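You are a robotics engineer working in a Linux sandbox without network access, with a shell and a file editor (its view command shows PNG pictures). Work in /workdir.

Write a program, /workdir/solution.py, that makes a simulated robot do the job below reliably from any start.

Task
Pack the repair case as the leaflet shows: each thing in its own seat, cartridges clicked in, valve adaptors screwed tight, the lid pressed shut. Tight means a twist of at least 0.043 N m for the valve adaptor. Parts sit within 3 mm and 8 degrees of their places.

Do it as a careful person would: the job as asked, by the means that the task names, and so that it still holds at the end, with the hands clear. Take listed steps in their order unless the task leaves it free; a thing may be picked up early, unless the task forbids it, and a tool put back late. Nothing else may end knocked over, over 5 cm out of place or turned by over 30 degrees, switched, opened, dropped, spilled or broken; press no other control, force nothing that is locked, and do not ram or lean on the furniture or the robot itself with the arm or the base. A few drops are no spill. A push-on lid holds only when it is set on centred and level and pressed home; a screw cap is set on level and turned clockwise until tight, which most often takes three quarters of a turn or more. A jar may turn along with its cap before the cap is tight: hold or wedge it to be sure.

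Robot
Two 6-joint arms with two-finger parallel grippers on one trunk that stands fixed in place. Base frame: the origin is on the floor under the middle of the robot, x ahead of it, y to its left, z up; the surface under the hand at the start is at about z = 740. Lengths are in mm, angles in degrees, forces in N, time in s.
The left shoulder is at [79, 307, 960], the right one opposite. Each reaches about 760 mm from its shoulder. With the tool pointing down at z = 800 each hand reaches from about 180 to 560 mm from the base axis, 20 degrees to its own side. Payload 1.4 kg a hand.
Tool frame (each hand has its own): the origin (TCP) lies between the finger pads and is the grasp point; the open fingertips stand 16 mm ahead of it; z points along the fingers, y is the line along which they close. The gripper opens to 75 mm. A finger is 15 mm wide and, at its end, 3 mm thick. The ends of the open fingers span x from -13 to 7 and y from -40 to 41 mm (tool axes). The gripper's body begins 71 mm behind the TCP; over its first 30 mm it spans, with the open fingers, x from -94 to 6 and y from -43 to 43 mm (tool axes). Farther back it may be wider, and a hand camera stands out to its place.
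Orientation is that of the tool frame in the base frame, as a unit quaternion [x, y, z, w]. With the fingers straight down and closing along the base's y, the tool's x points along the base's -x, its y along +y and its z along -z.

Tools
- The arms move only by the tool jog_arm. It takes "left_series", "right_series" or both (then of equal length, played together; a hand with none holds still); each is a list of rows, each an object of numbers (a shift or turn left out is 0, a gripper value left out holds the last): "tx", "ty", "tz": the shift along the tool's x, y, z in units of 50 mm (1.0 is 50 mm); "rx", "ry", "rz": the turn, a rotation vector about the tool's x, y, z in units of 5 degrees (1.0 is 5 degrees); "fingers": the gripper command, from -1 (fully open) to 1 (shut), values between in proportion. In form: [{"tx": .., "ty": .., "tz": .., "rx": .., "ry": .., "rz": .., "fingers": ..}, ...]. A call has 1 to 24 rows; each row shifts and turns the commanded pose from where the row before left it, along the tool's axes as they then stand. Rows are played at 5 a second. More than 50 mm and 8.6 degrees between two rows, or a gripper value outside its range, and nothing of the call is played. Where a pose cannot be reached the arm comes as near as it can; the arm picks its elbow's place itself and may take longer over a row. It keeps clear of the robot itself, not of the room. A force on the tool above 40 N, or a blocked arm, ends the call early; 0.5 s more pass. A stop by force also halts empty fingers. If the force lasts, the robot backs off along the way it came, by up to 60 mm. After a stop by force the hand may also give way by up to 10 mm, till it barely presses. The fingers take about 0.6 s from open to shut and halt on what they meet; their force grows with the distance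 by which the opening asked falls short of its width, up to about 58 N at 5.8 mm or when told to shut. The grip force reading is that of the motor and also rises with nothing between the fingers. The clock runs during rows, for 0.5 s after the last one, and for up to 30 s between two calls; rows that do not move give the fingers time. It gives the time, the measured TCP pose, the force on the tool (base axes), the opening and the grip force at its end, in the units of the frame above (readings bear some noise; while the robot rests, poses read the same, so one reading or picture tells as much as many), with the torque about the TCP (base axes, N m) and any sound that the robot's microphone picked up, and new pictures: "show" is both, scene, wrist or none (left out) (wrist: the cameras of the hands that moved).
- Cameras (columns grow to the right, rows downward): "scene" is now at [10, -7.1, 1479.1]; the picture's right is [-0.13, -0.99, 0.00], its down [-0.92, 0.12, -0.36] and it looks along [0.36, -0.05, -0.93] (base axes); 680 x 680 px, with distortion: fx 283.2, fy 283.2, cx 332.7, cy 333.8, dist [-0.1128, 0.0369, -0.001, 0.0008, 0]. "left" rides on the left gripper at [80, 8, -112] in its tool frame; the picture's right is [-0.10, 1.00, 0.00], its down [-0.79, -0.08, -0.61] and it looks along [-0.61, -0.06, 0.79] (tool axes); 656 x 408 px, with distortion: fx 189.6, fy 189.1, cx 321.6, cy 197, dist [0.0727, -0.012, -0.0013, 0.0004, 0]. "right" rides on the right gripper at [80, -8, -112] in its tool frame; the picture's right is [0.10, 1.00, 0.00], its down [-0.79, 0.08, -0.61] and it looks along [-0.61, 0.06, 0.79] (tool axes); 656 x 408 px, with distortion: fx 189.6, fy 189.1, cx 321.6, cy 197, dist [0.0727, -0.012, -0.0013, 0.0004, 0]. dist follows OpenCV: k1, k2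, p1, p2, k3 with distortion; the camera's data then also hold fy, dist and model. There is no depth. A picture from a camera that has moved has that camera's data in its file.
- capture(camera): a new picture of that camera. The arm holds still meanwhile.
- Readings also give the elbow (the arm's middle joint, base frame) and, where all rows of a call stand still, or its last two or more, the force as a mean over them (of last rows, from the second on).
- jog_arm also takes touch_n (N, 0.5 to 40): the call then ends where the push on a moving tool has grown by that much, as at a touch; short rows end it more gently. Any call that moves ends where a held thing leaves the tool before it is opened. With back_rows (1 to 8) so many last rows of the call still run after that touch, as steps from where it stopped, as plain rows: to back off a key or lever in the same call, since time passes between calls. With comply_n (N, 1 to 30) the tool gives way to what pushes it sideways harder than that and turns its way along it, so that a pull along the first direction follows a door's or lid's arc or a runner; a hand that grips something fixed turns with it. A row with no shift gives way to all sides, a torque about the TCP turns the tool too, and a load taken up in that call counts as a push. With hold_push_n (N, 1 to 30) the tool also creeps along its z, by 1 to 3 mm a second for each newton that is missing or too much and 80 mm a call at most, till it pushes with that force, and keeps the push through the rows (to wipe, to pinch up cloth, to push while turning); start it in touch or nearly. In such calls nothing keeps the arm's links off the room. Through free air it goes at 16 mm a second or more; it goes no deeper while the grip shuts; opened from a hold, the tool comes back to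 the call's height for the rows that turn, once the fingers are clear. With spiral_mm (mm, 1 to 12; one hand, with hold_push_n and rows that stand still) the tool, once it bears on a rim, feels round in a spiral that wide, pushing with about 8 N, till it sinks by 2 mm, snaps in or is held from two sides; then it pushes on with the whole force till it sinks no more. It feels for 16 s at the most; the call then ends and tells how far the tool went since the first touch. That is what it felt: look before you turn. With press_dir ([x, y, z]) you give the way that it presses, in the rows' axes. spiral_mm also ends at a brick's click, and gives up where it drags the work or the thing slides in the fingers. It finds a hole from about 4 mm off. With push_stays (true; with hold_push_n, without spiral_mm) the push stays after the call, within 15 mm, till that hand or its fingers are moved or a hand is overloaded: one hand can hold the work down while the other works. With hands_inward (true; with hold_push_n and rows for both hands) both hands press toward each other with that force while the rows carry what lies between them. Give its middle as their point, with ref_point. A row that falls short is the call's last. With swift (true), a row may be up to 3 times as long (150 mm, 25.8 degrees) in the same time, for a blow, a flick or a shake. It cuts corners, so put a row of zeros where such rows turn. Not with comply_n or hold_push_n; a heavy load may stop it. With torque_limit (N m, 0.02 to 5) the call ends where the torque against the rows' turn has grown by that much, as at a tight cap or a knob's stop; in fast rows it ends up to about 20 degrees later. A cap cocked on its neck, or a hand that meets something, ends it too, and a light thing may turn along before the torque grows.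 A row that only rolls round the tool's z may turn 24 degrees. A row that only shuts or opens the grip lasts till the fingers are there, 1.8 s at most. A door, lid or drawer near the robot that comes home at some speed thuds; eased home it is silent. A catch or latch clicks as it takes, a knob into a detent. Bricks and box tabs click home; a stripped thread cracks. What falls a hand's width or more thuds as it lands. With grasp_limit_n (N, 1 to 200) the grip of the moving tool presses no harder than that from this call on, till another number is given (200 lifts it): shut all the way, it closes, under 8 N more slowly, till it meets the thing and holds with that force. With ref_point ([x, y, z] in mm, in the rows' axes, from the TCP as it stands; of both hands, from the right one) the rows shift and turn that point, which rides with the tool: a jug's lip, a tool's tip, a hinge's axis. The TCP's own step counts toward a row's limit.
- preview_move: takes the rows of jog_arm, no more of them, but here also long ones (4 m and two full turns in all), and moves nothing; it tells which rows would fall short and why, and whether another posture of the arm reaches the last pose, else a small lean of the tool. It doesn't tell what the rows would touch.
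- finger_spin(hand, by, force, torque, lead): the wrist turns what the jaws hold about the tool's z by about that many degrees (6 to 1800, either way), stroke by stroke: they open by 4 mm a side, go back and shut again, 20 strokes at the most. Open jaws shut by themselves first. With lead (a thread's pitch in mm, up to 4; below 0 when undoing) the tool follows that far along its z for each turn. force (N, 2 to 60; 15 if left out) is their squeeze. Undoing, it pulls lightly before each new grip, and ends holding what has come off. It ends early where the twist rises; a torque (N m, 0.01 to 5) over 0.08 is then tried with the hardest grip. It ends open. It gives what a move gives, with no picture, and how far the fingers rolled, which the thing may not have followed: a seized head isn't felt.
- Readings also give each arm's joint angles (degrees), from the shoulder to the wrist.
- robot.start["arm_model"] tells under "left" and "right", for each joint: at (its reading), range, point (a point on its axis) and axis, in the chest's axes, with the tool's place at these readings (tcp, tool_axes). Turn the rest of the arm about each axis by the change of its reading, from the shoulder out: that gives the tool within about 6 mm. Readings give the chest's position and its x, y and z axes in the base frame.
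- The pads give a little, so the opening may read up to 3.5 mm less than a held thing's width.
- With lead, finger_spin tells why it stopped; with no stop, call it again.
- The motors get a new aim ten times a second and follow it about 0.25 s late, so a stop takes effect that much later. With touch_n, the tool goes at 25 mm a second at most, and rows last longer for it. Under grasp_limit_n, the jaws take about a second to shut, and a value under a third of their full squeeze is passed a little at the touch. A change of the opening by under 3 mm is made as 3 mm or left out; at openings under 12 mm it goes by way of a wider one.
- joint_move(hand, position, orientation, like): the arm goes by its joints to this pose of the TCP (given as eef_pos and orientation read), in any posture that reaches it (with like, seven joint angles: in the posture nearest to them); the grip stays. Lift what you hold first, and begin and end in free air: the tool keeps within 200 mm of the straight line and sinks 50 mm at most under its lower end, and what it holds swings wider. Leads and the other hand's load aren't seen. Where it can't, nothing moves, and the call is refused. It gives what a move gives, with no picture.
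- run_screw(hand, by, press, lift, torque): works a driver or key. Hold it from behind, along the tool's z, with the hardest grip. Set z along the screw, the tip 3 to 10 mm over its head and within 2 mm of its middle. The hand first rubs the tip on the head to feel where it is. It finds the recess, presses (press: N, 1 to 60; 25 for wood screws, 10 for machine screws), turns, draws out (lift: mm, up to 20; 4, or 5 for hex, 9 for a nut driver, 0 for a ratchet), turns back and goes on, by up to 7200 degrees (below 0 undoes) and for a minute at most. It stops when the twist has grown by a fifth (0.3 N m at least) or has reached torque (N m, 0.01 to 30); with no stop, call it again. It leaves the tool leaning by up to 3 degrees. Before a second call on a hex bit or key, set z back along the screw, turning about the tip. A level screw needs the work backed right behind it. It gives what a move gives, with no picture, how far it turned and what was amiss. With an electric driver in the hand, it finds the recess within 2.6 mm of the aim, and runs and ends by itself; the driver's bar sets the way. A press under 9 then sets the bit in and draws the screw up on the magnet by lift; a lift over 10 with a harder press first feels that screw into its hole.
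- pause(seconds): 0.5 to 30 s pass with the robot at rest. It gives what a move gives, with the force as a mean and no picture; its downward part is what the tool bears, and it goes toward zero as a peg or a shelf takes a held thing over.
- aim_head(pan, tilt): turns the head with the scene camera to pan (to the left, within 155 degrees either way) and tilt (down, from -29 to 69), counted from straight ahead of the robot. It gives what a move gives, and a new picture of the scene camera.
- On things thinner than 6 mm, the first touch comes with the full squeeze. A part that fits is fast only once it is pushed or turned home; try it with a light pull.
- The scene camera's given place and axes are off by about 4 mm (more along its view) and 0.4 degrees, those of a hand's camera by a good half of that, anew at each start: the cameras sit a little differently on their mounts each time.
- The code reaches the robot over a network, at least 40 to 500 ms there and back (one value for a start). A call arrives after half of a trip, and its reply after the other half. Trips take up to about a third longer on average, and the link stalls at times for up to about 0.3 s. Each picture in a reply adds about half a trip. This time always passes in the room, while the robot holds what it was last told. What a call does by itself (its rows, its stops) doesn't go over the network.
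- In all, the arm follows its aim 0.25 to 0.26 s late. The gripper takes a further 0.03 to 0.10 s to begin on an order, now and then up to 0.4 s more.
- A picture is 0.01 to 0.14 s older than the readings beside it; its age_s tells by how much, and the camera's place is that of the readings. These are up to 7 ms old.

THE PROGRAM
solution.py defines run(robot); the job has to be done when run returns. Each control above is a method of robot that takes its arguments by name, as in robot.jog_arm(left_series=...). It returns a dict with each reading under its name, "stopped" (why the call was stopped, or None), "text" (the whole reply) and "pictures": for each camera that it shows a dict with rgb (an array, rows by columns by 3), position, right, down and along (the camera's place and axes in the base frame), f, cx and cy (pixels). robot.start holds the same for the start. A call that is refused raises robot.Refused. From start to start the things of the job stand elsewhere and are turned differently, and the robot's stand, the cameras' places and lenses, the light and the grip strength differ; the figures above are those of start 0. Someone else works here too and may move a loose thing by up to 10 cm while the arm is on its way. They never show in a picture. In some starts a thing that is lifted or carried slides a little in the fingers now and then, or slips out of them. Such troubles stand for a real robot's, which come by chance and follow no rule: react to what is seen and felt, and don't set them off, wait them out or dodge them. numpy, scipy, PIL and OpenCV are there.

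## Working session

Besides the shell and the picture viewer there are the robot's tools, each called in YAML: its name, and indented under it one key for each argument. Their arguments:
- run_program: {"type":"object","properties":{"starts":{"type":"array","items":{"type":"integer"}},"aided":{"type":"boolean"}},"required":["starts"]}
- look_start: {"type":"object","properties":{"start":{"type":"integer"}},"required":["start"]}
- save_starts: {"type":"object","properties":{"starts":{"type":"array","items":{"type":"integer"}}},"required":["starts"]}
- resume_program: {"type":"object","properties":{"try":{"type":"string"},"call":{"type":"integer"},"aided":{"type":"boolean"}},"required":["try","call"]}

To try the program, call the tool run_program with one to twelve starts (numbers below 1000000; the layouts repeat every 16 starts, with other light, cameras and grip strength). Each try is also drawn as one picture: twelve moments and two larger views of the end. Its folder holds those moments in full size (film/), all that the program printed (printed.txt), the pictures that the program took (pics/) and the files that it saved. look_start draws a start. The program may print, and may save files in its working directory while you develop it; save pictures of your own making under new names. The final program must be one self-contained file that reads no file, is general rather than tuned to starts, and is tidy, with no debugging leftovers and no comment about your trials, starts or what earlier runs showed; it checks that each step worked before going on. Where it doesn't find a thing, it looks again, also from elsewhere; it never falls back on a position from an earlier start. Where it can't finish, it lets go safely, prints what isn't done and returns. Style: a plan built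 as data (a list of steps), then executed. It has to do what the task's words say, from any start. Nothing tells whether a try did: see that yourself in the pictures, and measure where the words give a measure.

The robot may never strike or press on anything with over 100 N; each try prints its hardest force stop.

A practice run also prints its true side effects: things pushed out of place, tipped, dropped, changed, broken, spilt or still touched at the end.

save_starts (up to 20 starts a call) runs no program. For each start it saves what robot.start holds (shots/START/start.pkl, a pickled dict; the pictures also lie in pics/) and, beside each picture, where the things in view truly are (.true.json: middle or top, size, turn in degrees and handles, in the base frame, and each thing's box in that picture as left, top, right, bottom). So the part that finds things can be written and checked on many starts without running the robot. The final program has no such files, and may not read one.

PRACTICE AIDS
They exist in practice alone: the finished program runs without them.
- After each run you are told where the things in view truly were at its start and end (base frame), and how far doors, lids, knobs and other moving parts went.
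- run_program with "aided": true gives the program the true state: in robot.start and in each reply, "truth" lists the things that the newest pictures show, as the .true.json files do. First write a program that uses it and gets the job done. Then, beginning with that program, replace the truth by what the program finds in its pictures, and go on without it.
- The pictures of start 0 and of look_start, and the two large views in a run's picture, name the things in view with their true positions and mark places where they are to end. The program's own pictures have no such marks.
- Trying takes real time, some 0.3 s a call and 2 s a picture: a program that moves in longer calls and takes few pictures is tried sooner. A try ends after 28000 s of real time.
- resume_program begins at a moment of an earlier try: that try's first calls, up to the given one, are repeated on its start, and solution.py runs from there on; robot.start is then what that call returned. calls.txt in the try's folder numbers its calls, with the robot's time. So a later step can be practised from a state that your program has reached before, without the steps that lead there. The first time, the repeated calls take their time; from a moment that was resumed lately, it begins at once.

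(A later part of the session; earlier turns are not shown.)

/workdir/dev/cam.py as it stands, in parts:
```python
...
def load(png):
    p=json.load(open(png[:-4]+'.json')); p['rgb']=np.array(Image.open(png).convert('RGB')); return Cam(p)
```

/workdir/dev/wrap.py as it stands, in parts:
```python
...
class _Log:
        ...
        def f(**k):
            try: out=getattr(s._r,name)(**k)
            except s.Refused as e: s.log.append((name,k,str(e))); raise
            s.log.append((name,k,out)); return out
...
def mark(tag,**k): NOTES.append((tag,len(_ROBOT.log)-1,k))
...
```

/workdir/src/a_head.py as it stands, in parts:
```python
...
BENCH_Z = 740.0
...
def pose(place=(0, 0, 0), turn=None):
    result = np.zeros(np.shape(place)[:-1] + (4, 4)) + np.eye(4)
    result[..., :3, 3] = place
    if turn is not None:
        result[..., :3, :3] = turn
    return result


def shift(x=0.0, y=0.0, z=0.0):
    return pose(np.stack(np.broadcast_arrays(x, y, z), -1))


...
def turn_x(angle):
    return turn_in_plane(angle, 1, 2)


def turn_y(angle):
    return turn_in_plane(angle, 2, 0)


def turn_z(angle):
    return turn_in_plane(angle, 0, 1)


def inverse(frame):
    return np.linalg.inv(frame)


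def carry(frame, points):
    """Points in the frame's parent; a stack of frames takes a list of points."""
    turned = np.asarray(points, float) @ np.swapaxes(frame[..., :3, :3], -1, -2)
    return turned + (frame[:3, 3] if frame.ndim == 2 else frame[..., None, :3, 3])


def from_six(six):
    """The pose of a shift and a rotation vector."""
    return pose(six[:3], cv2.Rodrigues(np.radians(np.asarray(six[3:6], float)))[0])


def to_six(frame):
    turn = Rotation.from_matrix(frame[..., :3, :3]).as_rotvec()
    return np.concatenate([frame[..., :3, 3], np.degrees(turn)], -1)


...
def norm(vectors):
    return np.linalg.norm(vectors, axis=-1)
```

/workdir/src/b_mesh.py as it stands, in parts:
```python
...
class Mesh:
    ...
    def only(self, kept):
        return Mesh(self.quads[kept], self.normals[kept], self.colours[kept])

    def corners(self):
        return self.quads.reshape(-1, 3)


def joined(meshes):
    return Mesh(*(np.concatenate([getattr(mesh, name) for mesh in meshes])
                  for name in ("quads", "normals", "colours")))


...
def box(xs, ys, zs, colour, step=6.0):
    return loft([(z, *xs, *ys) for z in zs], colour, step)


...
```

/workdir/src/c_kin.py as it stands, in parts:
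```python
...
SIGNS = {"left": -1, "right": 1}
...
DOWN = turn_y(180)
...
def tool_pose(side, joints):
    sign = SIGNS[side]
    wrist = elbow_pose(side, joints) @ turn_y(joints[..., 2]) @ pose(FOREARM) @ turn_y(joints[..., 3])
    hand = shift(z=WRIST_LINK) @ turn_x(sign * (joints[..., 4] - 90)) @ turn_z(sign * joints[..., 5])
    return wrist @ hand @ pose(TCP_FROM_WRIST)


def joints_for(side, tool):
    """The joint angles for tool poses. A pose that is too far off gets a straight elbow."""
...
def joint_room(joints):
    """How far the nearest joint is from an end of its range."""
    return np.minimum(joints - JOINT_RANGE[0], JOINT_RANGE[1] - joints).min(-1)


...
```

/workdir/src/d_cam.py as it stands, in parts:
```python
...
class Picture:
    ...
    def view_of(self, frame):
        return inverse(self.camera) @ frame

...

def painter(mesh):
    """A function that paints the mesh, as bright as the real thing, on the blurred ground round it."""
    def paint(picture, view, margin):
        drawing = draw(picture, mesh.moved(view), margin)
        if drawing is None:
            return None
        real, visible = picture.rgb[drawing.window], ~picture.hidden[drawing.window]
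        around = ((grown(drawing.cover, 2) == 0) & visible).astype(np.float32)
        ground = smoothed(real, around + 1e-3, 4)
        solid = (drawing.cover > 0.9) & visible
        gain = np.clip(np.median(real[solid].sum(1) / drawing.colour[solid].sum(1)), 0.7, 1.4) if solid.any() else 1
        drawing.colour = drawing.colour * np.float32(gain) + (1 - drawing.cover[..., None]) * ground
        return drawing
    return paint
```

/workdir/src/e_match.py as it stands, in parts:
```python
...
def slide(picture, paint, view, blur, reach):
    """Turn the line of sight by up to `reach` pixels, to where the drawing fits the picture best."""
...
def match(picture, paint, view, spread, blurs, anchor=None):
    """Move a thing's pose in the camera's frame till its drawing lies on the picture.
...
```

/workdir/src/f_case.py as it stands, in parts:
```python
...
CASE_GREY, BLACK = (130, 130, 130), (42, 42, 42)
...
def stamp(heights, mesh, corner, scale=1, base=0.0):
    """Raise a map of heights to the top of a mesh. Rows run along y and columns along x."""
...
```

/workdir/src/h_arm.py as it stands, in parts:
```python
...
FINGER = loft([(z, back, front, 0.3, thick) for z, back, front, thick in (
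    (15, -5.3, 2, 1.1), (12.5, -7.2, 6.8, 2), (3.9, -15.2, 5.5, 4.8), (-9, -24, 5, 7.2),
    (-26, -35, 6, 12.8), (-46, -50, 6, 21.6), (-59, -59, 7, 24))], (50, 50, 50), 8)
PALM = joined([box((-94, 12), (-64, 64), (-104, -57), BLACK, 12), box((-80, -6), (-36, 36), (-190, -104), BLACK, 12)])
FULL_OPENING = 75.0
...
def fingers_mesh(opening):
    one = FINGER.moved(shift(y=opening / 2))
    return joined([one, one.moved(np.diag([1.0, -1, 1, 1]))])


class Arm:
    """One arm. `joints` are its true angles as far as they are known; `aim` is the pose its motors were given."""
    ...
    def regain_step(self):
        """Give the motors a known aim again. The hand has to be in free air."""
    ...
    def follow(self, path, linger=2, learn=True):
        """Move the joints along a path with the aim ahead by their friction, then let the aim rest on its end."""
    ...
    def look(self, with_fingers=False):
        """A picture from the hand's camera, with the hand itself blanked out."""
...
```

```bash
cd /workdir && cat src/h_arm.py build.sh dev/wrap.py dev/env.py dev/heads.py dev/lay.py
```

```text
# ---------------------------------------------------------------- the arms

FINGER = loft([(z, back, front, 0.3, thick) for z, back, front, thick in (
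    (15, -5.3, 2, 1.1), (12.5, -7.2, 6.8, 2), (3.9, -15.2, 5.5, 4.8), (-9, -24, 5, 7.2),
    (-26, -35, 6, 12.8), (-46, -50, 6, 21.6), (-59, -59, 7, 24))], (50, 50, 50), 8)
PALM = joined([box((-94, 12), (-64, 64), (-104, -57), BLACK, 12), box((-80, -6), (-36, 36), (-190, -104), BLACK, 12)])
FULL_OPENING = 75.0
TRAIL = np.array([0.45, 1.7, 0.9, 0.8, 0.8, 0.92])
PLAY = np.array([0.4, 0.0, 0.0, 0.3, 0.3, 0.15])
STIFFNESS = np.array([80.0, 80.0, 80.0, 10.0, 10.0, 10.0])


def fingers_mesh(opening):
    one = FINGER.moved(shift(y=opening / 2))
    return joined([one, one.moved(np.diag([1.0, -1, 1, 1]))])


class Arm:
    """One arm. `joints` are its true angles as far as they are known; `aim` is the pose its motors were given."""

    def __init__(self, robot, side):
        self.robot, self.side = robot, side
        self.offsets, self.slack = np.zeros(6), np.zeros(6)
        self.readings = read_joints(side, robot.start)
        self.aim, self.in_step = tool_pose(side, self.readings), False
        self.mount = inverse(self.aim) @ Picture(robot.start["pictures"][side]).camera
        self.trail = {1: TRAIL.copy(), -1: TRAIL.copy()}
        self.note(robot.start)

    @property
    def joints(self):
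        return self.readings + self.slack + self.offsets

    @property
    def tool(self):
        return tool_pose(self.side, self.joints)

    def note(self, reply):
        readings = read_joints(self.side, reply)
        self.slack = np.clip(self.slack + self.readings - readings, -PLAY / 2, PLAY / 2)
        self.readings, self.opening, self.reply = readings, reply[self.side + "_width"], reply
        return reply

    def call(self, control, **arguments):
        try:
            return self.note(getattr(self.robot, control)(**arguments))
        except self.robot.Refused as refusal:
            raise Trouble(f"the robot refused {control}: {refusal}") from refusal

    def lose_step(self):
        self.aim, self.in_step = tool_pose(self.side, self.readings), False

    def regain_step(self):
        """Give the motors a known aim again. The hand has to be in free air."""
        if not self.in_step:
            angles = np.clip(self.readings, JOINT_RANGE[0] + 1, JOINT_RANGE[1] - 1)
            aim = tool_pose(self.side, angles)
            self.call("joint_move", hand=self.side, position=aim[:3, 3].tolist(), like=np.insert(angles, 2, 0).tolist(),
                      orientation=Rotation.from_matrix(aim[:3, :3]).as_quat().tolist())
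            self.aim, self.in_step = aim, True

    def jog(self, rows, **options):
        reply = self.call("jog_arm", **{self.side + "_series": rows}, **options)
        if reply["stopped"] or any(words in reply["text"] for words in ("out of reach", "would meet")):
            self.lose_step()
            return False
        return True

    def send(self, aims, **options):
        """Take the motors' aim through joint angles, one set a row. Tells whether all were played."""
        rows = []
        for target in tool_pose(self.side, np.clip(np.asarray(aims) - self.offsets, *JOINT_RANGE)):
            whole = to_six(inverse(self.aim) @ target)
            for left in range(math.ceil(max(norm(whole[:3]) / 48, norm(whole[3:]) / 8.3, 0.1)), 0, -1):
                step = to_six(inverse(self.aim) @ target) / left
                rows.append(dict(zip(("tx", "ty", "tz", "rx", "ry", "rz"), (step / [50, 50, 50, 5, 5, 5]).tolist())))
                self.aim = self.aim @ from_six(step)
        return all(self.jog(rows[first:first + 24], **options) for first in range(0, len(rows), 24))

    def lead(self, way):
        """How far the aim has to run ahead of joints that are to move the given ways."""
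        return np.where(way > 0, self.trail[1] + PLAY / 2, 0) - np.where(way < 0, self.trail[-1] + PLAY / 2, 0)

    def follow(self, path, linger=2, learn=True):
        """Move the joints along a path with the aim ahead by their friction, then let the aim rest on its end."""
        start, path = self.joints, np.asarray(path)
        steps = np.diff(np.vstack([start, path]), axis=0)
        ways = np.sign(steps) * (np.abs(steps) > 0.004)
        aims = path + self.lead(ways)
        if not self.send([*aims, *[aims[-1]] * linger, path[-1]]):
            return False
        moved = np.abs(path[-1] - path[max(0, len(path) - 6)]) > 0.5
        for way, trail in self.trail.items():
            short = np.clip((path[-1] - self.joints) * way, -0.6, 0.6) * (moved & (ways[-1] == way) & learn)
            trail[:] = np.clip(trail + 0.2 * short, 0.4 * TRAIL, 1.8 * TRAIL)
        return True

    def glide(self, goal, pace=4.0, **options):
        """Move the tool straight to a pose, by about `pace` mm a row."""
        start = self.tool
        whole = to_six(inverse(start) @ goal)
        count = max(5, math.ceil(max(norm(whole[:3]), 4 * norm(whole[3:])) / pace))
        shares = np.linspace(0, 1, count + 1)[1:]
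        poses = np.array([between(start, goal, share * (1.6 - 0.6 * share)) for share in shares])
        return self.follow(joints_for(self.side, poses), **options)

    def nudge(self, change):
        """Turn some joints by a little; the others stay stuck in their friction."""
        change = np.where(np.abs(change) > 0.04, change, 0)
        return self.follow(self.joints + np.outer([0.5, 1], change), learn=False)

    def trim(self, point, goal, yaw=None, within=0.3):
        """Bring a point of the tool over a place, and the tool to a heading, by the smooth wrist joints alone."""
        for _ in range(4):
            miss = goal[:2] - carry(self.tool, point)[:2]
            turn = 0.0 if yaw is None else wrapped(yaw - yaw_of(self.tool, 1))
            if norm(miss) < within and abs(turn) < 0.25:
                break
            slope = leverage(self.side, self.joints, point)[[0, 1, 5], 3:]
            change = np.linalg.solve(slope.T @ slope + 0.02 * np.eye(3), slope.T @ [*miss, turn])
            self.nudge(np.concatenate([np.zeros(3), np.clip(change, -3, 3)]))

    def settle(self, goal, point=(0, 0, 0), within=1.2, pace=4.0):
        """Bring the tool to a pose, with a point of it as near to its place as the joints allow."""
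        place = carry(goal, point)
        self.glide(goal, pace)
        for _ in range(4):
            if abs(carry(self.tool, point)[2] - place[2]) < within:
                break
            self.glide(goal, learn=False)
        self.trim(point, place, yaw_of(goal, 1), within / 2)

    def open_to(self, opening):
        self.jog([{"fingers": float(np.clip(1 - 2 * opening / FULL_OPENING, -1, 1))}])

    def shut(self, force):
        self.jog([{"fingers": 1.0}] + [{"tx": 0.0}] * 3, grasp_limit_n=force)

    def look(self, with_fingers=False):
        """A picture from the hand's camera, with the hand itself blanked out."""
        picture = Picture(self.call("capture", camera=self.side)["pictures"][self.side])
        picture.camera = self.tool @ self.mount
        parts = [PALM] if with_fingers else [PALM, fingers_mesh(self.opening)]
        return picture.without([part.moved(self.tool) for part in parts])


#!/bin/bash
# usage: build.sh [dev files...]  (no args: final build)
cd /workdir
if [ $# -eq 0 ]; then cat src/*.py > solution.py; else cat src/*.py "$@" dev/wrap.py > solution.py; fi
python3 -c "import ast;ast.parse(open('/workdir/solution.py').read())" && wc -l solution.py


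# ================= dev wrapper
import pickle as _pk, time as _tm, traceback as _tb
class _Log:
    def __init__(s,r): s._r=r; s.start=r.start; s.Refused=r.Refused; s.log=[('start',{},r.start)]; s.tag=''
    def __getattr__(s,name):
        def f(**k):
            try: out=getattr(s._r,name)(**k)
            except s.Refused as e: s.log.append((name,k,str(e))); raise
            s.log.append((name,k,out)); return out
        return f
NOTES=[]
def mark(tag,**k): NOTES.append((tag,len(_ROBOT.log)-1,k))
_run=run
def run(robot):
    global _ROBOT
    _ROBOT=_Log(robot); t=_tm.time()
    try: _run(_ROBOT)
    except Exception: print(_tb.format_exc()[-1500:])
    finally:
        _pk.dump(_ROBOT.log,open('log.pkl','wb')); _pk.dump(NOTES,open('notes.pkl','wb')); print('real',round(_tm.time()-t),'cpu',round(_tm.process_time()))
import glob,pickle,sys,os
from PIL import Image
def load_src(*names):
    g={}
    import types
    m=types.ModuleType('sol'); sys.modules['sol']=m
    for f in sorted(glob.glob('/workdir/src/*.py')):
        if names and os.path.basename(f)[0] not in names: continue
        exec(compile(open(f).read(),f,'exec'),m.__dict__)
    return {k:v for k,v in m.__dict__.items() if not k.startswith('__')}
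def montage(ims,cols,path,scale=1):
    import numpy as np
    ims=[Image.fromarray(np.clip(i,0,255).astype('uint8')) for i in ims]
    if scale!=1: ims=[i.resize((int(i.width*scale),int(i.height*scale)),Image.BICUBIC) for i in ims]
    w=max(i.width for i in ims); h=max(i.height for i in ims)
    M=Image.new('RGB',(w*cols,h*((len(ims)+cols-1)//cols)))
    for k,i in enumerate(ims): M.paste(i,((k%cols)*w,(k//cols)*h))
    M.save(path)
from env import *
def heads():
    out=[]
    for s in range(16):
        L=pickle.load(open(f'/workdir/runs/{"010" if s<8 else "011"}_start{s}/log.pkl','rb')); r=[x[2] for x in L if x[0]=='aim_head'][0]; out.append((r['pictures']['scene'],r['truth']))
    return out
if __name__=='__main__':
    globals().update(load_src())
    ims=[]
    for d,T in heads():
        P=Picture(d); x,y=np.mgrid[1050:50:-4,900:-900:-4]; ims.append(sample(P.rgb,P.pixels(carry(inverse(P.camera),np.stack([x,y,0*x+740],-1)))))
    montage(ims,4,'../v/a.png')
    out=pickle.load(open('../runs/010_start7/out.pkl','rb')); seen={}
    for y,yaw,tilt,x,txt,q in out: seen.setdefault((y,yaw,tilt),[]).append((x,txt))
    for k,v in seen.items():
        bad=[(x,t) for x,t in v if 'every row' not in t]; good=[x for x,t in v if 'every row' in t]; print(k,round(min(good)) if good else None, max(bad)[1][:110].replace('\n',' ') if bad else '')
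import re,numpy as np,cv2
def layouts():
    out={}
    for l in open('/workdir/truths.txt'):
        if l.startswith('start'): cur=out.setdefault(int(l.split()[1]),[]); continue
        m=re.match(r'\s*(.*?) (\[.*?\]) (\[.*?\]) (\S+) (\S+)',l); cur.append((m[1],eval(m[2]),eval(m[3]),float(m[4]),m[5]))
    return out
if __name__=='__main__':
    ims=[]; k=.27
    def px(x,y): return (int((750-y)*k),int((900-x)*k))
    for s,T in layouts().items():
        im=np.full((int(850*k),int(1500*k),3),255,'u1')
        for y in(300,-300):
            for r,c in((500,(0,200,0)),(617,(0,160,255))): cv2.circle(im,px(60,y),int(r*k),c,1)
        cv2.line(im,px(150,430),px(150,-430),(0,0,0),2)
        for n,p,sz,yaw,tilt in T:
            c,sn=np.cos(np.radians(yaw)),np.sin(np.radians(yaw))
            P=np.array([px(p[0]+c*a*sz[0]/2-sn*b*sz[1]/2,p[1]+sn*a*sz[0]/2+c*b*sz[1]/2) for a,b in((1,1),(1,-1),(-1,-1),(-1,1))])
            col=(0,0,255) if 'adaptor' in n else (255,0,0) if 'lid' in n else (0,120,0) if 'cartr' in n else (60,60,60)
            if max(sz)>200: cv2.polylines(im,[P],True,col,1); cv2.line(im,px(*p[:2]),px(p[0]+c*100,p[1]+sn*100),col,1)
            else: cv2.fillPoly(im,[P],col)
        cv2.putText(im,str(s),(3,14),0,.5,(0,0,0)); cv2.rectangle(im,(0,0),im.shape[1::-1],(0,0,0)); ims.append(im)
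    cv2.imwrite('../v/lay.png',np.vstack([np.hstack(ims[i:i+4]) for i in range(0,16,4)]))
    import pickle
    from PIL import Image
    M=Image.new('RGB',(4*450,4*300))
    for s in range(16):
        r=pickle.load(open(f'../shots/{s}/start.pkl','rb')); M.paste(Image.fromarray(r['pictures']['scene']['rgb'][60:460,40:640]).resize((450,300),Image.LANCZOS),(s%4*450,s//4*300))
    M.save('../v/lay2.png')
```

```bash
cd /workdir && cat dev/x4.py | head -60; cat dev/y1.py; cat dev/parts0.py; ls runs runs/006_start7 | head -60; python3 - <<'E'
import pickle
L=pickle.load(open('/workdir/runs/006_start7/log.pkl','rb'))
print([x[0] for x in L if isinstance(x[1],dict) and x[1].get('pictures')])
E
sed -n 1,24p truths.txt
```

```text
import io,contextlib
def run(robot):
    x=X(robot); rng=np.random.default_rng(1)
    def look(h,c,name,n,dr=(85,120)):
        az0=[]
        for it in range(60000):
            R=Rz(rng.uniform(-180,180))@Ry(rng.uniform(-45,-15))@Rx(rng.uniform(-10,10))@DOWN
            v=R@Ry(-rng.uniform(-3,28))@Rx(rng.uniform(-1,1)*30)@np.array([0,0,1.])
            p=np.array(c)-v*rng.uniform(*dr)-R@np.array([80,0,-112])
            if any(v@u>.86 for u in az0): continue
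            if ok(h,ik(h,p,R),5) and pathok(x,h,p,R):
                with contextlib.redirect_stdout(io.StringIO()): r=x.go(h,p,R,wait=3,show='wrist',tag='part:%s:%d,%d,%d'%(name,*c),step=40,rstep=8,fingers=-1)
                if 'reach' in r['text']: jm(x,h,x.pose(h)[0]+[0,0,30],x.pose(h)[1])
                az0.append(v)
                if len(az0)==n: break
        print(name,len(az0))
        x.go(h,x.cmd[h][0]+[0,0,50]) if ok(h,ik(h,x.cmd[h][0]+[0,0,50],x.cmd[h][1]),3) else None
    try:
        jm(x,'right',[150,-520,1000],Rz(-50)@DOWN)
        jm(x,'left',[330,350,880],DOWN)
        for n,c in [('lever',(466,353,746)),('lever',(358,374,746)),('lever',(414,530,746)),('tape',(279,383,748)),('tin',(466,154,749)),('key',(475,224,746)),('pad',(217,297,747)),('glue',(177,391,755)),('head',(415,268,755)),('cell',(178,480,755))]:
            look('left',c,n,3)
        jm(x,'left',[300,120,880],DOWN)
        x.go('left',[250,82,800],Rz(-90)@DOWN); x.go('left',[270,160,785])
        for f in(-1,-.5,0,.3,.6,.8,1): x.go('left',x.cmd['left'][0],fingers=f,wait=4,show='wrist',tag='fing')
        x.go('left',[270,160,900],fingers=-1)
        jm(x,'left',[150,520,1000],Rz(50)@DOWN)
        jm(x,'right',[300,-200,900],DOWN)
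        for n,c in [('cart',(209,-265,751)),('adaptor',(275,-197,747)),('adaptor',(418,-113,747))]: look('right',c,n,3)
        look('right',(421,-354,795),'handle',4,(100,150)); look('right',(421,-354,770),'lid',4,(200,300))
        jm(x,'right',[300,0,900],DOWN)
        x.go('right',[270,0,800],Rz(90)@DOWN); x.go('right',[270,60,785])
        for f in(-1,-.5,0,.3,.6,.8,1): x.go('right',x.cmd['right'][0],fingers=f,wait=4,show='wrist',tag='fing')
        # drag the case by its near wall
        x.go('right',[300,30,810],DOWN,wait=2); x.go('right',[300,30,755],step=5,wait=2,touch_n=8,show='wrist')
        for i in range(6):
            r=x.r.jog_arm(right_series=[{'tx':.1}]*3+[{}]*2,show='wrist'); x.keep('drag',r); print(r['right_eef_pos'],r['right_ft_force'],r['stopped'],[t['centre'] for t in r['truth'] if 'case' in t['name']])
        x.r.jog_arm(right_series=[{'tz':-1}]*2)
    finally: x.save()
def run(robot):
    arms={s:Arm(robot,s) for s in SIGNS}
    for s,a in arms.items():
        a.regain_step()
        goal=joints_for(s,shift(150,-520*SIGNS[s],1000)@turn_z(-50*SIGNS[s])@DOWN)
        a.follow(np.linspace(a.joints,goal,14)[1:]); print(s,(a.joints-goal).round(1),a.in_step)
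    robot.aim_head(pan=0,tilt=60); mark('head')
    if robot.start['truth'] and abs([t for t in robot.start['truth'] if 'case' in str(t)][0]['centre'][0]-326)<2:
        a=arms['right']; out=[]
        for y in(-450,-300,-100):
          for yaw,tilt in((0,0),(0,-20),(0,-38),(45,0),(90,0),(-90,0),(60,-25),(115,0),(0,25)):
            lo,hi=120,340; 
            for it in range(6):
                x=(lo+hi)/2; T=shift(x,y,757)@turn_z(yaw)@turn_y(-tilt)@DOWN; via=shift(380,y,900)@turn_z(yaw)@turn_y(-tilt)@DOWN; low=shift(340,y,757)@turn_z(yaw)@turn_y(-tilt)@DOWN
                rows=[]; cur=a.aim
                for g in(via,low,T):
                    rows.append(dict(zip(("tx","ty","tz","rx","ry","rz"),(to_six(inverse(cur)@g)/[50,50,50,5,5,5]).tolist()))); cur=g
                r=robot.preview_move(right_series=rows); txt=r['text']; out.append((y,yaw,tilt,x,txt,joints_for('right',T)))
                if 'short' in txt or 'would' in txt: lo=x
                else: hi=x
        _pk.dump(out,open('out.pkl','wb')); print(out[0][4][:600]); print(out[1][4][:600])
from env import *
globals().update(load_src('a','b','d','e'))
L=pickle.load(open('../runs/006_start7/log.pkl','rb')); ims=[]; big=[]
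for t,r,c in L:
    if t.startswith('part:'):
        _,n,c=t.split(':'); c=np.array(c.split(','),float); P=Picture(list(r['pictures'].values())[0])
        if n in('lid','handle'): big.append(P.rgb[:260]); continue
        u,v=np.clip(P.pixels(carry(inverse(P.given),c)),0,[655,407]).astype(int); k=110 if n in('lever','cart') else 62
        im=cv2.copyMakeBorder(P.rgb,150,150,150,150,0)[v+150-k:v+150+k,u+150-k:u+150+k]
        ims.append(cv2.resize(im,(270,270),interpolation=cv2.INTER_CUBIC))
montage(ims,7,'../v/a.png'); montage(big,3,'../v/b.png')
runs:
002_start5
003_start5
004_start7
005_start7
006_start7
007_start10
008_start10
009_start26
010_start0
010_start1
010_start2
010_start3
010_start4
010_start5
010_start6
010_start7
011_start10
011_start11
011_start12
011_start13
011_start14
011_start15
011_start8
011_start9

runs/006_start7:
calls.txt
film
film.png
log.pkl
pics
printed.txt
solution.py
['start', 'part:lever:466,353,746', 'part:lever:466,353,746', 'part:lever:466,353,746', 'part:lever:358,374,746', 'part:lever:358,374,746', 'part:lever:358,374,746', 'part:lever:414,530,746', 'part:lever:414,530,746', 'part:lever:414,530,746', 'part:tape:279,383,748', 'part:tape:279,383,748', 'part:tape:279,383,748', 'part:tin:466,154,749', 'part:tin:466,154,749', 'part:tin:466,154,749', 'part:key:475,224,746', 'part:key:475,224,746', 'part:key:475,224,746', 'part:pad:217,297,747', 'part:pad:217,297,747', 'part:pad:217,297,747', 'part:glue:177,391,755', 'part:glue:177,391,755', 'part:glue:177,391,755', 'part:head:415,268,755', 'part:head:415,268,755', 'part:head:415,268,755', 'part:cell:178,480,755', 'part:cell:178,480,755', 'part:cell:178,480,755', 'fing', 'fing', 'fing', 'fing', 'fing', 'fing', 'fing', 'part:cart:209,-265,751', 'part:cart:209,-265,751', 'part:cart:209,-265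,751', 'part:adaptor:275,-197,747', 'part:adaptor:275,-197,747', 'part:adaptor:275,-197,747', 'part:adaptor:418,-113,747', 'part:adaptor:418,-113,747', 'part:adaptor:418,-113,747', 'part:handle:421,-354,795', 'part:handle:421,-354,795', 'part:handle:421,-354,795', 'part:handle:421,-354,795', 'part:lid:421,-354,770', 'part:lid:421,-354,770', 'part:lid:421,-354,770', 'part:lid:421,-354,770', 'fing', 'fing', 'fing', 'fing', 'fing', 'fing', 'fing', 'go', 'drag', 'drag', 'drag', 'drag', 'drag', 'drag']
start 0
    brake pad [354.0, 31.0, 747.0] [11.0, 42.0, 15.0] 178.0 0 [740.0, 755.0] {}
    brake pad [421.0, 160.0, 747.0] [11.0, 42.0, 15.0] -96.0 0 [740.0, 755.0] {}
    gas cartridge [371.0, -470.0, 751.0] [88.0, 22.0, 22.0] 134.0 0 [740.0, 762.0] {}
    gas cartridge [411.0, -623.0, 751.0] [88.0, 22.0, 22.0] -11.0 0 [740.0, 762.0] {}
    glue pot [307.0, -202.0, 755.0] [20.0, 20.0, 31.0] -69.0 0 [740.0, 771.0] {}
    inflator head [311.0, -53.0, 755.0] [21.0, 21.0, 30.0] 30.0 0 [740.0, 770.0] {}
    lamp cell [301.0, -1.0, 755.0] [12.0, 12.0, 30.0] -160.0 0 [740.0, 770.0] {}
    lamp cell [610.0, -92.0, 755.0] [12.0, 12.0, 30.0] -157.0 0 [740.0, 770.0] {}
    marking chalk [517.0, 265.0, 755.0] [12.0, 12.0, 30.0] -29.0 0 [740.0, 770.0] {}
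    patch tin [436.0, 14.0, 749.0] [39.0, 39.0, 17.0] -72.0 0 [740.0, 757.0] {}
    repair case [453.0, -204.0, 751.0] [288.0, 174.0, 22.0] -90.0 0 [740.0, 762.0] {}
    rim tape [595.0, 21.0, 748.0] [42.0, 42.0, 16.0] -33.0 0 [740.0, 756.0] {}
    round spoke key [589.0, 93.0, 746.0] [30.0, 30.0, 12.0] 84.0 0 [740.0, 752.0] {}
    tyre lever [338.0, 217.0, 746.0] [104.0, 16.0, 13.0] 47.0 0 [740.0, 753.0] {}
    tyre lever [526.0, 114.0, 746.0] [104.0, 16.0, 13.0] 87.0 0 [740.0, 753.0] {}
    tyre lever [638.0, 188.0, 746.0] [104.0, 16.0, 13.0] -160.0 0 [740.0, 753.0] {}
start 1
    brake pad [451.0, 57.0, 747.0] [11.0, 42.0, 15.0] -163.0 0 [740.0, 755.0] {}
    brake pad [663.0, -40.0, 747.0] [11.0, 42.0, 15.0] -83.0 0 [740.0, 755.0] {}
    gas cartridge [375.0, -574.0, 751.0] [88.0, 22.0, 22.0] 145.0 0 [740.0, 762.0] {}
    gas cartridge [391.0, -406.0, 751.0] [88.0, 22.0, 22.0] -74.0 0 [740.0, 762.0] {}
    glue pot [320.0, 168.0, 755.0] [20.0, 20.0, 31.0] 129.0 0 [740.0, 771.0] {}
    inflator head [349.0, -108.0, 755.0] [21.0, 21.0, 30.0] -49.0 0 [740.0, 770.0] {}
```

View /workdir/start0/pics/000_scene.png

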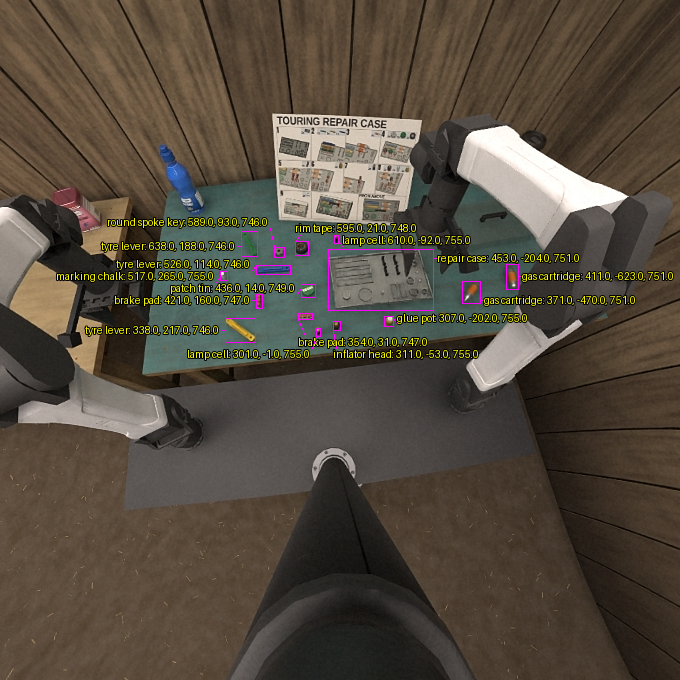

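```bash
cd /workdir/dev && sed -i "s/P.given/P.camera/" parts0.py && sed -i "s/(270,270)/(230,230)/; s/montage(ims,7/montage(ims,8/" parts0.py && python3 parts0.py && echo ok
```

```text
ok
```

View /workdir/v/a.png

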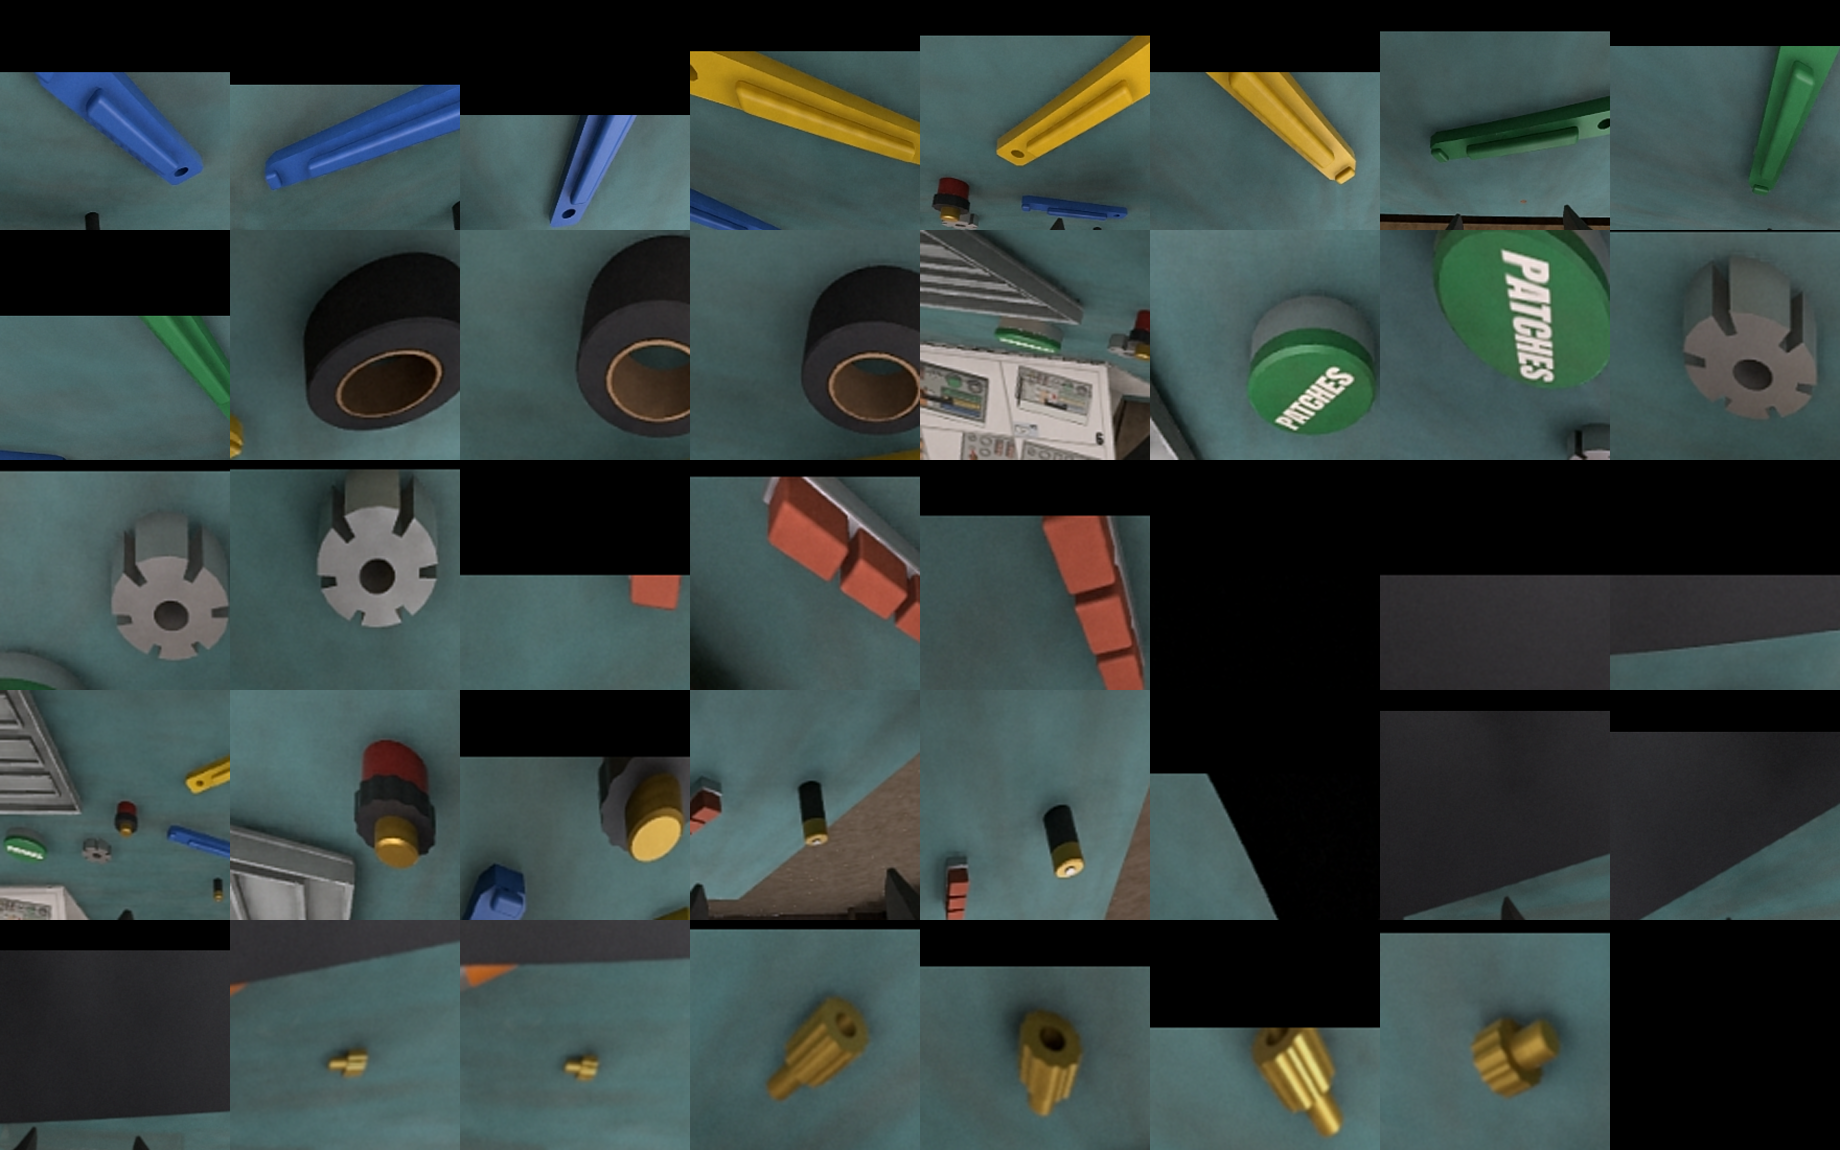

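```bash
cd /workdir && cat dev/fing2.py | head -50; cat > src/i_room.py <<'E'
# ---------------------------------------------------------------- room to move

MAP_CORNER, MAP_SHAPE = np.array([-100, -1000]), (2000, 1200)
DECK = box((-100, 150), (-432, 432), (BENCH_Z, 895), BLACK, 40)
CAMERA_BOX = box((-21, 21), (-22, 22), (-23, 1), BLACK, 14).moved(shift(80, 0, -112) @ turn_y(-37.6))


def spots_on(mesh, spacing):
    """Points that cover a mesh about evenly."""
    points = np.concatenate([mesh.corners(), mesh.quads.mean(1), ((mesh.quads + np.roll(mesh.quads, 1, 1)) / 2).reshape(-1, 3)])
    return points[np.unique(np.rint(points / spacing), axis=0, return_index=True)[1]]


BODY_SPOTS = spots_on(joined([PALM, CAMERA_BOX]), 24)
FINGER_SPOTS = np.vstack([spots_on(FINGER.only(FINGER.quads[..., 2].min(1) > 0), 2.5), spots_on(FINGER, 10)])


def finger_spots(opening):
    one = FINGER_SPOTS + [0, opening / 2, 0]
    return np.vstack([one, one * [1, -1, 1]])


class Terrain:
    """How high things stand over the bench, widened by a small and by a large margin."""

    def __init__(self, fixtures, meshes):
        heights = fixtures.copy()
        for mesh in meshes:
            stamp(heights, mesh, MAP_CORNER, base=BENCH_Z)
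        self.tight, self.loose = (cv2.dilate(heights, np.ones((size, size), np.uint8)) for size in (3, 25))

    def room(self, points, tight=False):
        """The least height of each set of points over what is under them."""
        columns, rows = np.moveaxis(np.clip(points[..., :2] - MAP_CORNER + 0.5, 0, np.array(MAP_SHAPE[::-1]) - 1).astype(int), -1, 0)
        return (points[..., 2] - BENCH_Z - (self.tight if tight else self.loose)[rows, columns]).min(-1)


def paced(side, corners, pace):
    """Joint angles through the given ones, spaced for about `pace` mm a row."""
    tools = tool_pose(side, corners)
    lengths = np.maximum(norm(np.diff(tools[:, :3, 3], axis=0)), 4 * np.abs(np.diff(corners, axis=0)).max(1)) + 1e-6
    marks = np.concatenate([[0], np.cumsum(lengths)])
    shares = np.linspace(0, 1, 4 + math.ceil(marks[-1] / pace))[1:]
    eased = shares - np.sin(2 * np.pi * shares) / (2 * np.pi) * min(0.7, 0.2 + 4 / len(shares))
    return np.column_stack([np.interp(eased * marks[-1], marks, angles) for angles in corners.T])


def route(side, start, goal, spots, terrain, margin=16.0):
    """Joint angles up, across and down from one tool pose to another, as low as is safe, or None."""
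    for level in np.arange(min(start[2, 3], goal[2, 3]), 1120, 12):
        rise, fall = (shift(z=np.linspace(0, max(level - end[2, 3], 0), 8)) @ end for end in (start, goal))
        across = tool_pose(side, np.linspace(joints_for(side, rise[-1]), joints_for(side, fall[-1]), 48))
        across[:, 2, 3] = np.linspace(rise[-1, 2, 3], fall[-1, 2, 3], 48)
        joints = joints_for(side, np.concatenate([rise, across, fall[::-1]]))
        if terrain.room(carry(across, spots)).min() > margin and joint_room(joints).min() > -1:
            return joints
    return None


def parking(side):
    return shift(170, -520 * SIGNS[side], 1010) @ turn_z(-50 * SIGNS[side]) @ DOWN


E
cat > src/j_calibrate.py <<'E'
# ---------------------------------------------------------------- where the hands truly are

def find_mount(arm):
    """Correct the place of the hand's camera by where it sees the open fingers."""
    picture = arm.look(with_fingers=True)
    picture.hidden[238:] = True
    found = match(picture, painter(fingers_mesh(arm.opening), flat=True), inverse(arm.mount),
                  [3, 3, 3, 0.01, 0.01, 0.01], (2.5, 1.5, 1.0, 0.7))
    return inverse(found.view) if found.score > 0.6 else None


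def viewpoints(arm, target, terrain, count):
    """Tool poses that look at a point from postures as unlike as can be."""
    yaw, tilt, roll, aside, distance = np.array(list(itertools.product(
        range(-135, 136, 15), (-25, -10, 5, 20, 35), (-25, 0, 25), (-22, 0, 22), (240, 300, 380)))).T
    turns = turn_z(yaw) @ turn_y(-tilt) @ turn_x(roll) @ DOWN
    eyes = turns @ arm.mount @ turn_x(10) @ turn_y(aside) @ shift(z=distance)
    tools = pose(target - eyes[:, :3, 3]) @ turns
    joints = joints_for(arm.side, tools)
    fit = (joint_room(joints) > 8) & (-eyes[:, 2, 2] > 0.6) & (tools[:, 0, 3] > 260) & (tools[:, 2, 3] < 1020)
    fit[fit] = terrain.room(carry(tools[fit], np.vstack([BODY_SPOTS, finger_spots(FULL_OPENING)]))) > 50
    if not fit.any():
        return []
    tools, joints, cost = tools[fit], joints[fit], (np.abs(aside) + np.abs(roll) + np.abs(distance - 300) / 4)[fit]
    chosen = [np.argmin(cost + np.abs(joints[:, 5]) / 2)]
    while len(chosen) < count:
        apart = norm((joints[:, None] - joints[chosen]) * [1, 1, 1, 1, 1.3, 0.5]).min(1)
        chosen.append(np.argmax(apart - 0.3 * cost))
    return list(tools[chosen])


def fit_arms(sightings, mounts, case):
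    """The joints' offsets, the cameras' mounts and the case's pose that agree best with views of the case."""
    def unpack(values):
        offsets = {side: values[3 + 12 * i:9 + 12 * i] for i, side in enumerate(SIGNS)}
        moved = {side: mounts[side] @ from_six(values[9 + 12 * i:15 + 12 * i]) for i, side in enumerate(SIGNS)}
        return offsets, moved, case @ shift(values[0], values[1]) @ turn_z(values[2])

    def misses(values):
        offsets, moved, place = unpack(values)
        seen = np.array([tool_pose(side, angles + offsets[side]) @ moved[side] @ view for side, angles, view in sightings])
        return to_six(inverse(place) @ seen) / [1.4, 1.4, 1.4, 0.35, 0.35, 0.35]

    spread = np.array([10, 10, 3] + 2 * ([2.5] * 6 + [0.3, 0.3, 1.0, 0.25, 0.25, 0.25]))
    values = least_squares(lambda v: np.concatenate([misses(v).ravel(), v / spread]), np.zeros(27), loss="soft_l1", f_scale=2).x
    return (*unpack(values), float(np.sqrt(np.mean(misses(values) ** 2))))


E
python3 - <<'E'
import re
p='/workdir/src/d_cam.py'; s=open(p).read()
s=s.replace('''def painter(mesh):
    """A function that paints the mesh, as bright as the real thing, on the blurred ground round it."""''','''def painter(mesh, flat=False):
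    """A function that paints the mesh, as bright as the real thing, on the blurred ground round it."""''')
s=s.replace('''        gain = np.clip(np.median''','''        if flat and solid.any():
            drawing.colour = drawing.cover[..., None] * np.median(real[solid], 0)
        gain = np.clip(np.median''')
open(p,'w').write(s)
E
```

```text
from fing import *
import fing
ZS=[16,13.5,5,-8,-25,-45,-58]; N=7
P0=np.array([16,0, -5,-8,-14,-23,-35,-48,-57, 2,5,6,7,8.5,9.5,10.5, .8,2.5,4,6.5,11.3,19.4,23.])
def finger(p): return loft([(z,p[2+i],p[2+N+i],p[1],p[1]+max(.2,p[2+2*N+i])) for i,z in enumerate([p[0],p[0]-2.5]+ZS[2:])],(45,45,45),8)
keys=sorted({k for *_,k in V}); n=len(P0); p=P0.copy(); O={k:np.zeros(3) for k in keys}
def view(h,o): return inverse(pose(o)@mount(h))
def full(x,d): Z=np.zeros((408,656),'f4'); Z[d.window]=x[...,0]; return Z
f=finger(p); S=[]
for h,P,w,k in V:
    m=match(P,paint_of(both(f,w)),view(h,O[k]),[3,3,3,.01,.01,.01],(3,2,1.2,.8),inverse(mount(h))); O[k]=to_six(inverse(m.view)@inverse(mount(h)))[:3]; S.append(m.score)
good=np.flatnonzero(np.array(S)>np.percentile(S,20))
for it in range(7):
    f=finger(p); fs=[finger(p+.4*u) for u in np.eye(n)]; m=n+3*len(keys); H=np.zeros((m,m)); g=np.zeros(m); sc=[]
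    sd=np.r_[2,.5,[2.5]*(n-2),[1.7]*(m-n)]; H+=np.diag(1/sd**2); g+=-np.r_[p-P0,np.concatenate([O[k] for k in keys])]/sd**2
    for i in good:
        h,P,w,k=V[i]; d,want,real,us=compare(P,paint_of(both(f,w)),view(h,O[k]),.8); W=full(want,d); R=full(real,d); U=full(us[...,None]*1.,d)>0; cols=[]
        for j in range(n+3):
            d2,w2,_,_=compare(P,paint_of(both(fs[j] if j<n else f,w)),view(h,O[k]+(np.eye(3)[j-n]*.4 if j>=n else 0)),.8); cols.append((full(w2,d2)-W)[U]/.4)
        J=np.array(cols).T; e=R[U]*np.sqrt((W[U]**2).sum()/(R[U]**2).sum())-W[U]; wt=1/(1+(e/.15)**2)/.15**2/20; sc.append(np.corrcoef(R[U],W[U])[0,1])
        ix=np.r_[:n,n+3*keys.index(k)+np.arange(3)]; H[np.ix_(ix,ix)]+=(J.T*wt)@J; g[ix]+=(J.T*wt)@e
    s=np.linalg.solve(H,g)*1.3; p+=s[:n]
    for j,k in enumerate(keys): O[k]=O[k]+s[n+3*j:n+3*j+3]
    A=np.array([O[V[i][3]] for i in good if i<32]); print(it,round(np.median(sc),3),A.mean(0),A.std(0),p.round(1))
for h,P,w,k in V[32:]:
    m=match(P,paint_of(both(finger(p),w)),view(h,O[k]),[3,3,3,.01,.01,.01],(1.2,.8,.8),inverse(mount(h))); print(h,w,to_six(inverse(m.view)@inverse(mount(h)))[:3],round(m.score,2))
ims=[]
for i in(3,12,33,40):
    h,P,w,k=V[i]; d=paint_of(both(finger(p),w))(P,view(h,O[k]),10); s=P.rgb.copy(); s[d.window]=d.colour; ims+=[255*(x[160:250,200:460]/255)**.6 for x in(P.rgb,s)]
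montage(ims,2,'../v/a.png',2.5); pickle.dump(p,open('finger.pkl','wb'))
```

```bash
cd /workdir && cat > dev/y2.py <<'E'
def tbox(t):
    a,b,c=np.array(t['size'])/2
    return box((-a,a),(-b,b),(-c,c),BLACK,30).moved(shift(*t['centre'])@turn_z(t['yaw']))
def go(arm,goal,terrain,pace=30):
    arm.regain_step()
    spots=np.vstack([BODY_SPOTS,finger_spots(arm.opening)])
    r=route(arm.side,arm.tool,goal,spots,terrain)
    if r is None: print('no route'); return False
    return arm.follow(paced(arm.side,r,pace))
def setup(robot):
    arms={s:Arm(robot,s) for s in SIGNS}
    fix=np.zeros(MAP_SHAPE,np.uint8); stamp(fix,DECK,MAP_CORNER,base=BENCH_Z)
    ter=Terrain(fix,[])
    for s,a in arms.items(): go(a,parking(s),ter)
    T=robot.aim_head(pan=0,tilt=60)['truth']; mark('head')
    fix[:,max(int(t['centre'][0]) for t in T)+100+70:]=255
    ter=Terrain(fix,[tbox(t) for t in T]+[box((400,760),(-700,-300),(740,802),BLACK,50)])
    c=[t for t in T if 'case' in t['name']][0]; case=shift(c['centre'][0],c['centre'][1],740)@turn_z(c['yaw']); true=case
    S=[]; mounts={s:a.mount for s,a in arms.items()}
    for s,a in arms.items():
        for i,v in enumerate(viewpoints(a,case[:3,3],ter,7)):
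            if not go(a,v,ter): print('go failed',a.reply['text'][:200]); continue
            if i==0:
                m=find_mount(a); print(s,'mount',None if m is None else to_six(inverse(a.mount)@m)[:3].round(1))
                if m is not None: mounts[s]=a.mount=m
            P=a.look(); t0=_tm.process_time()
            view=slide(P,paint_case,P.view_of(case),3,45); f=match(P,paint_case,view,[30,30,30,5,5,5],(4,3,2,1.3,.9,.7))
            mark('cal',side=s,angles=a.joints-a.offsets,view=f.view,score=f.score)
            if f.score>.5:
                S.append((s,a.joints-a.offsets,f.view)); off,mv,case2,rms=fit_arms(S,mounts,true); case=case2
                for k in SIGNS: 
                    arms[k].offsets,arms[k].mount=off[k],mv[k]
            print(round(f.score,2),end=' ')
        print(s,'off',a.offsets.round(1),'rms',round(rms,2),'case',to_six(inverse(true)@case).round(1)[[0,1,5]])
        go(a,parking(s),ter)
    return arms,ter,case,T
def run(robot):
    arms,ter,case,T=setup(robot); rng=np.random.default_rng(0); seen=set()
    for s,a in arms.items():
        for t in T:
            c=np.array(t['centre'])
            if 'case' in t['name'] or (c[1]>0)!=(s=='left') or c[0]<270: continue
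            n=0;dirs=[]
            for it in range(3000):
                R=turn_z(rng.uniform(-120,120))@turn_y(-rng.uniform(-25,30))@DOWN
                tool=R@shift(rng.uniform(-10,50),rng.uniform(-25,25),-rng.uniform(10,50)); tool[:3,3]+=c
                d=(tool@a.mount)[:3,3]-c; d/=norm(d)
                if any(d@u>.88 for u in dirs) or joint_room(joints_for(s,tool))<6 or tool[0,3]<250 or ter.room(carry(tool,np.vstack([BODY_SPOTS,finger_spots(75)])))<12: continue
                if go(a,tool,ter): P=a.look(); mark('part',t=t,camera=P.camera,tool=a.tool,side=s)
                dirs.append(d)
                if len(dirs)==3: break
        go(a,parking(s),ter)
E
./build.sh dev/y2.py
```

```text
892 solution.py
```

run_program:
  starts: [0]
  aided: true

```text
start 0: the program ran to its end; ended at 19 s after 8 calls; force stops 0; side effects: none; picture: runs/012_start0/film.png
truly, at the start (base frame, mm): repair case middle [453.0, -204.0, 751.0], turned -90.0 degrees; tyre lever middle [526.0, 114.0, 746.0], turned 87.0 degrees; tyre lever middle [338.0, 217.0, 746.0], turned 47.0 degrees; tyre lever middle [638.0, 188.0, 746.0], turned -160.0 degrees; rim tape middle [595.0, 21.0, 748.0], turned -33.0 degrees; patch tin middle [436.0, 14.0, 749.0], turned -72.0 degrees; round spoke key middle [589.0, 93.0, 746.0], turned 84.0 degrees; brake pad middle [421.0, 160.0, 747.0], turned -96.0 degrees; brake pad middle [354.0, 31.0, 747.0], turned 178.0 degrees; glue pot middle [307.0, -202.0, 755.0], turned -69.0 degrees; marking chalk middle [517.0, 265.0, 755.0], turned -29.0 degrees; inflator head middle [311.0, -53.0, 755.0], turned 30.0 degrees; lamp cell middle [610.0, -92.0, 755.0], turned -157.0 degrees; lamp cell middle [301.0, -1.0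, 755.0], turned -160.0 degrees; gas cartridge middle [371.0, -470.0, 751.0], turned 134.0 degrees; gas cartridge middle [411.0, -623.0, 751.0], turned -11.0 degrees
truly, at the end (base frame, mm): repair case middle [453.0, -204.0, 751.0], turned -90.0 degrees; tyre lever middle [526.0, 114.0, 746.0], turned 87.0 degrees; tyre lever middle [638.0, 188.0, 746.0], turned -160.0 degrees; rim tape middle [595.0, 21.0, 748.0], turned -33.0 degrees; patch tin middle [436.0, 14.0, 749.0], turned -72.0 degrees; round spoke key middle [589.0, 93.0, 746.0], turned 84.0 degrees; brake pad middle [354.0, 31.0, 747.0], turned 178.0 degrees; glue pot middle [307.0, -202.0, 755.0], turned -69.0 degrees; inflator head middle [311.0, -53.0, 755.0], turned 30.0 degrees; lamp cell middle [610.0, -92.0, 755.0], turned -157.0 degrees; lamp cell middle [301.0, -1.0, 755.0], turned -160.0 degrees; gas cartridge middle [371.0, -470.0, 751.0], turned 134.0 degrees; gas cartridge middle [411.0, -623.0, 751.0], turned -11.0 degrees; valve adaptor middle [305.0, -366.0, 747.0], turned -67.0 degrees; valve adaptor middle [589.0, -308.0, 747.0], turned -149.0 degrees; case lid middle [619.0, -618.0, 771.0], turned -84.0 degrees
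Traceback (most recent call last):
  File "solution.py", line 889, in run
    try: _run(_ROBOT)
         ~~~~^^^^^^^^
  File "solution.py", line 856, in run
    arms,ter,case,T=setup(robot); rng=np.random.default_rng(0); seen=set()
                    ~~~~~^^^^^^^
  File "solution.py", line 842, in setup
    m=find_mount(a); print(s,'mount',None if m is None else to_six(inverse(a.mount)@m)[:3].round(1))
  File "solution.py", line 775, in find_mount
    picture = arm.look(with_fingers=True)
  File "solution.py", line 702, in look
    picture = Picture(self.call("capture", camera=self.side)["pictures"][self.side])
                      ~~~~~~~~~^^^^^^^^^^^^^^^^^^^^^^^^^^^^^
  File "solution.py", line 607, in call
    return self.note(getattr(self.robot, control)(**arguments))
           ~~~~~~~~~^^^^^^^^^^^^^^^^^^^^^^^^^^^^^^^^^^^^^^^^^^^
  File "solution.py", line 600, in note
    readings = read_joints(self.side, reply)
  File "solution.py", line 240, in read_joints
    joints = np.delete(np.array(reply[side + "_joint angles"], float), 2)
                                ~~~~~^^^^^^^^^^^^^^^^^^^^^^^^
KeyError: 'left_joint angles'

real 11 cpu 1
```

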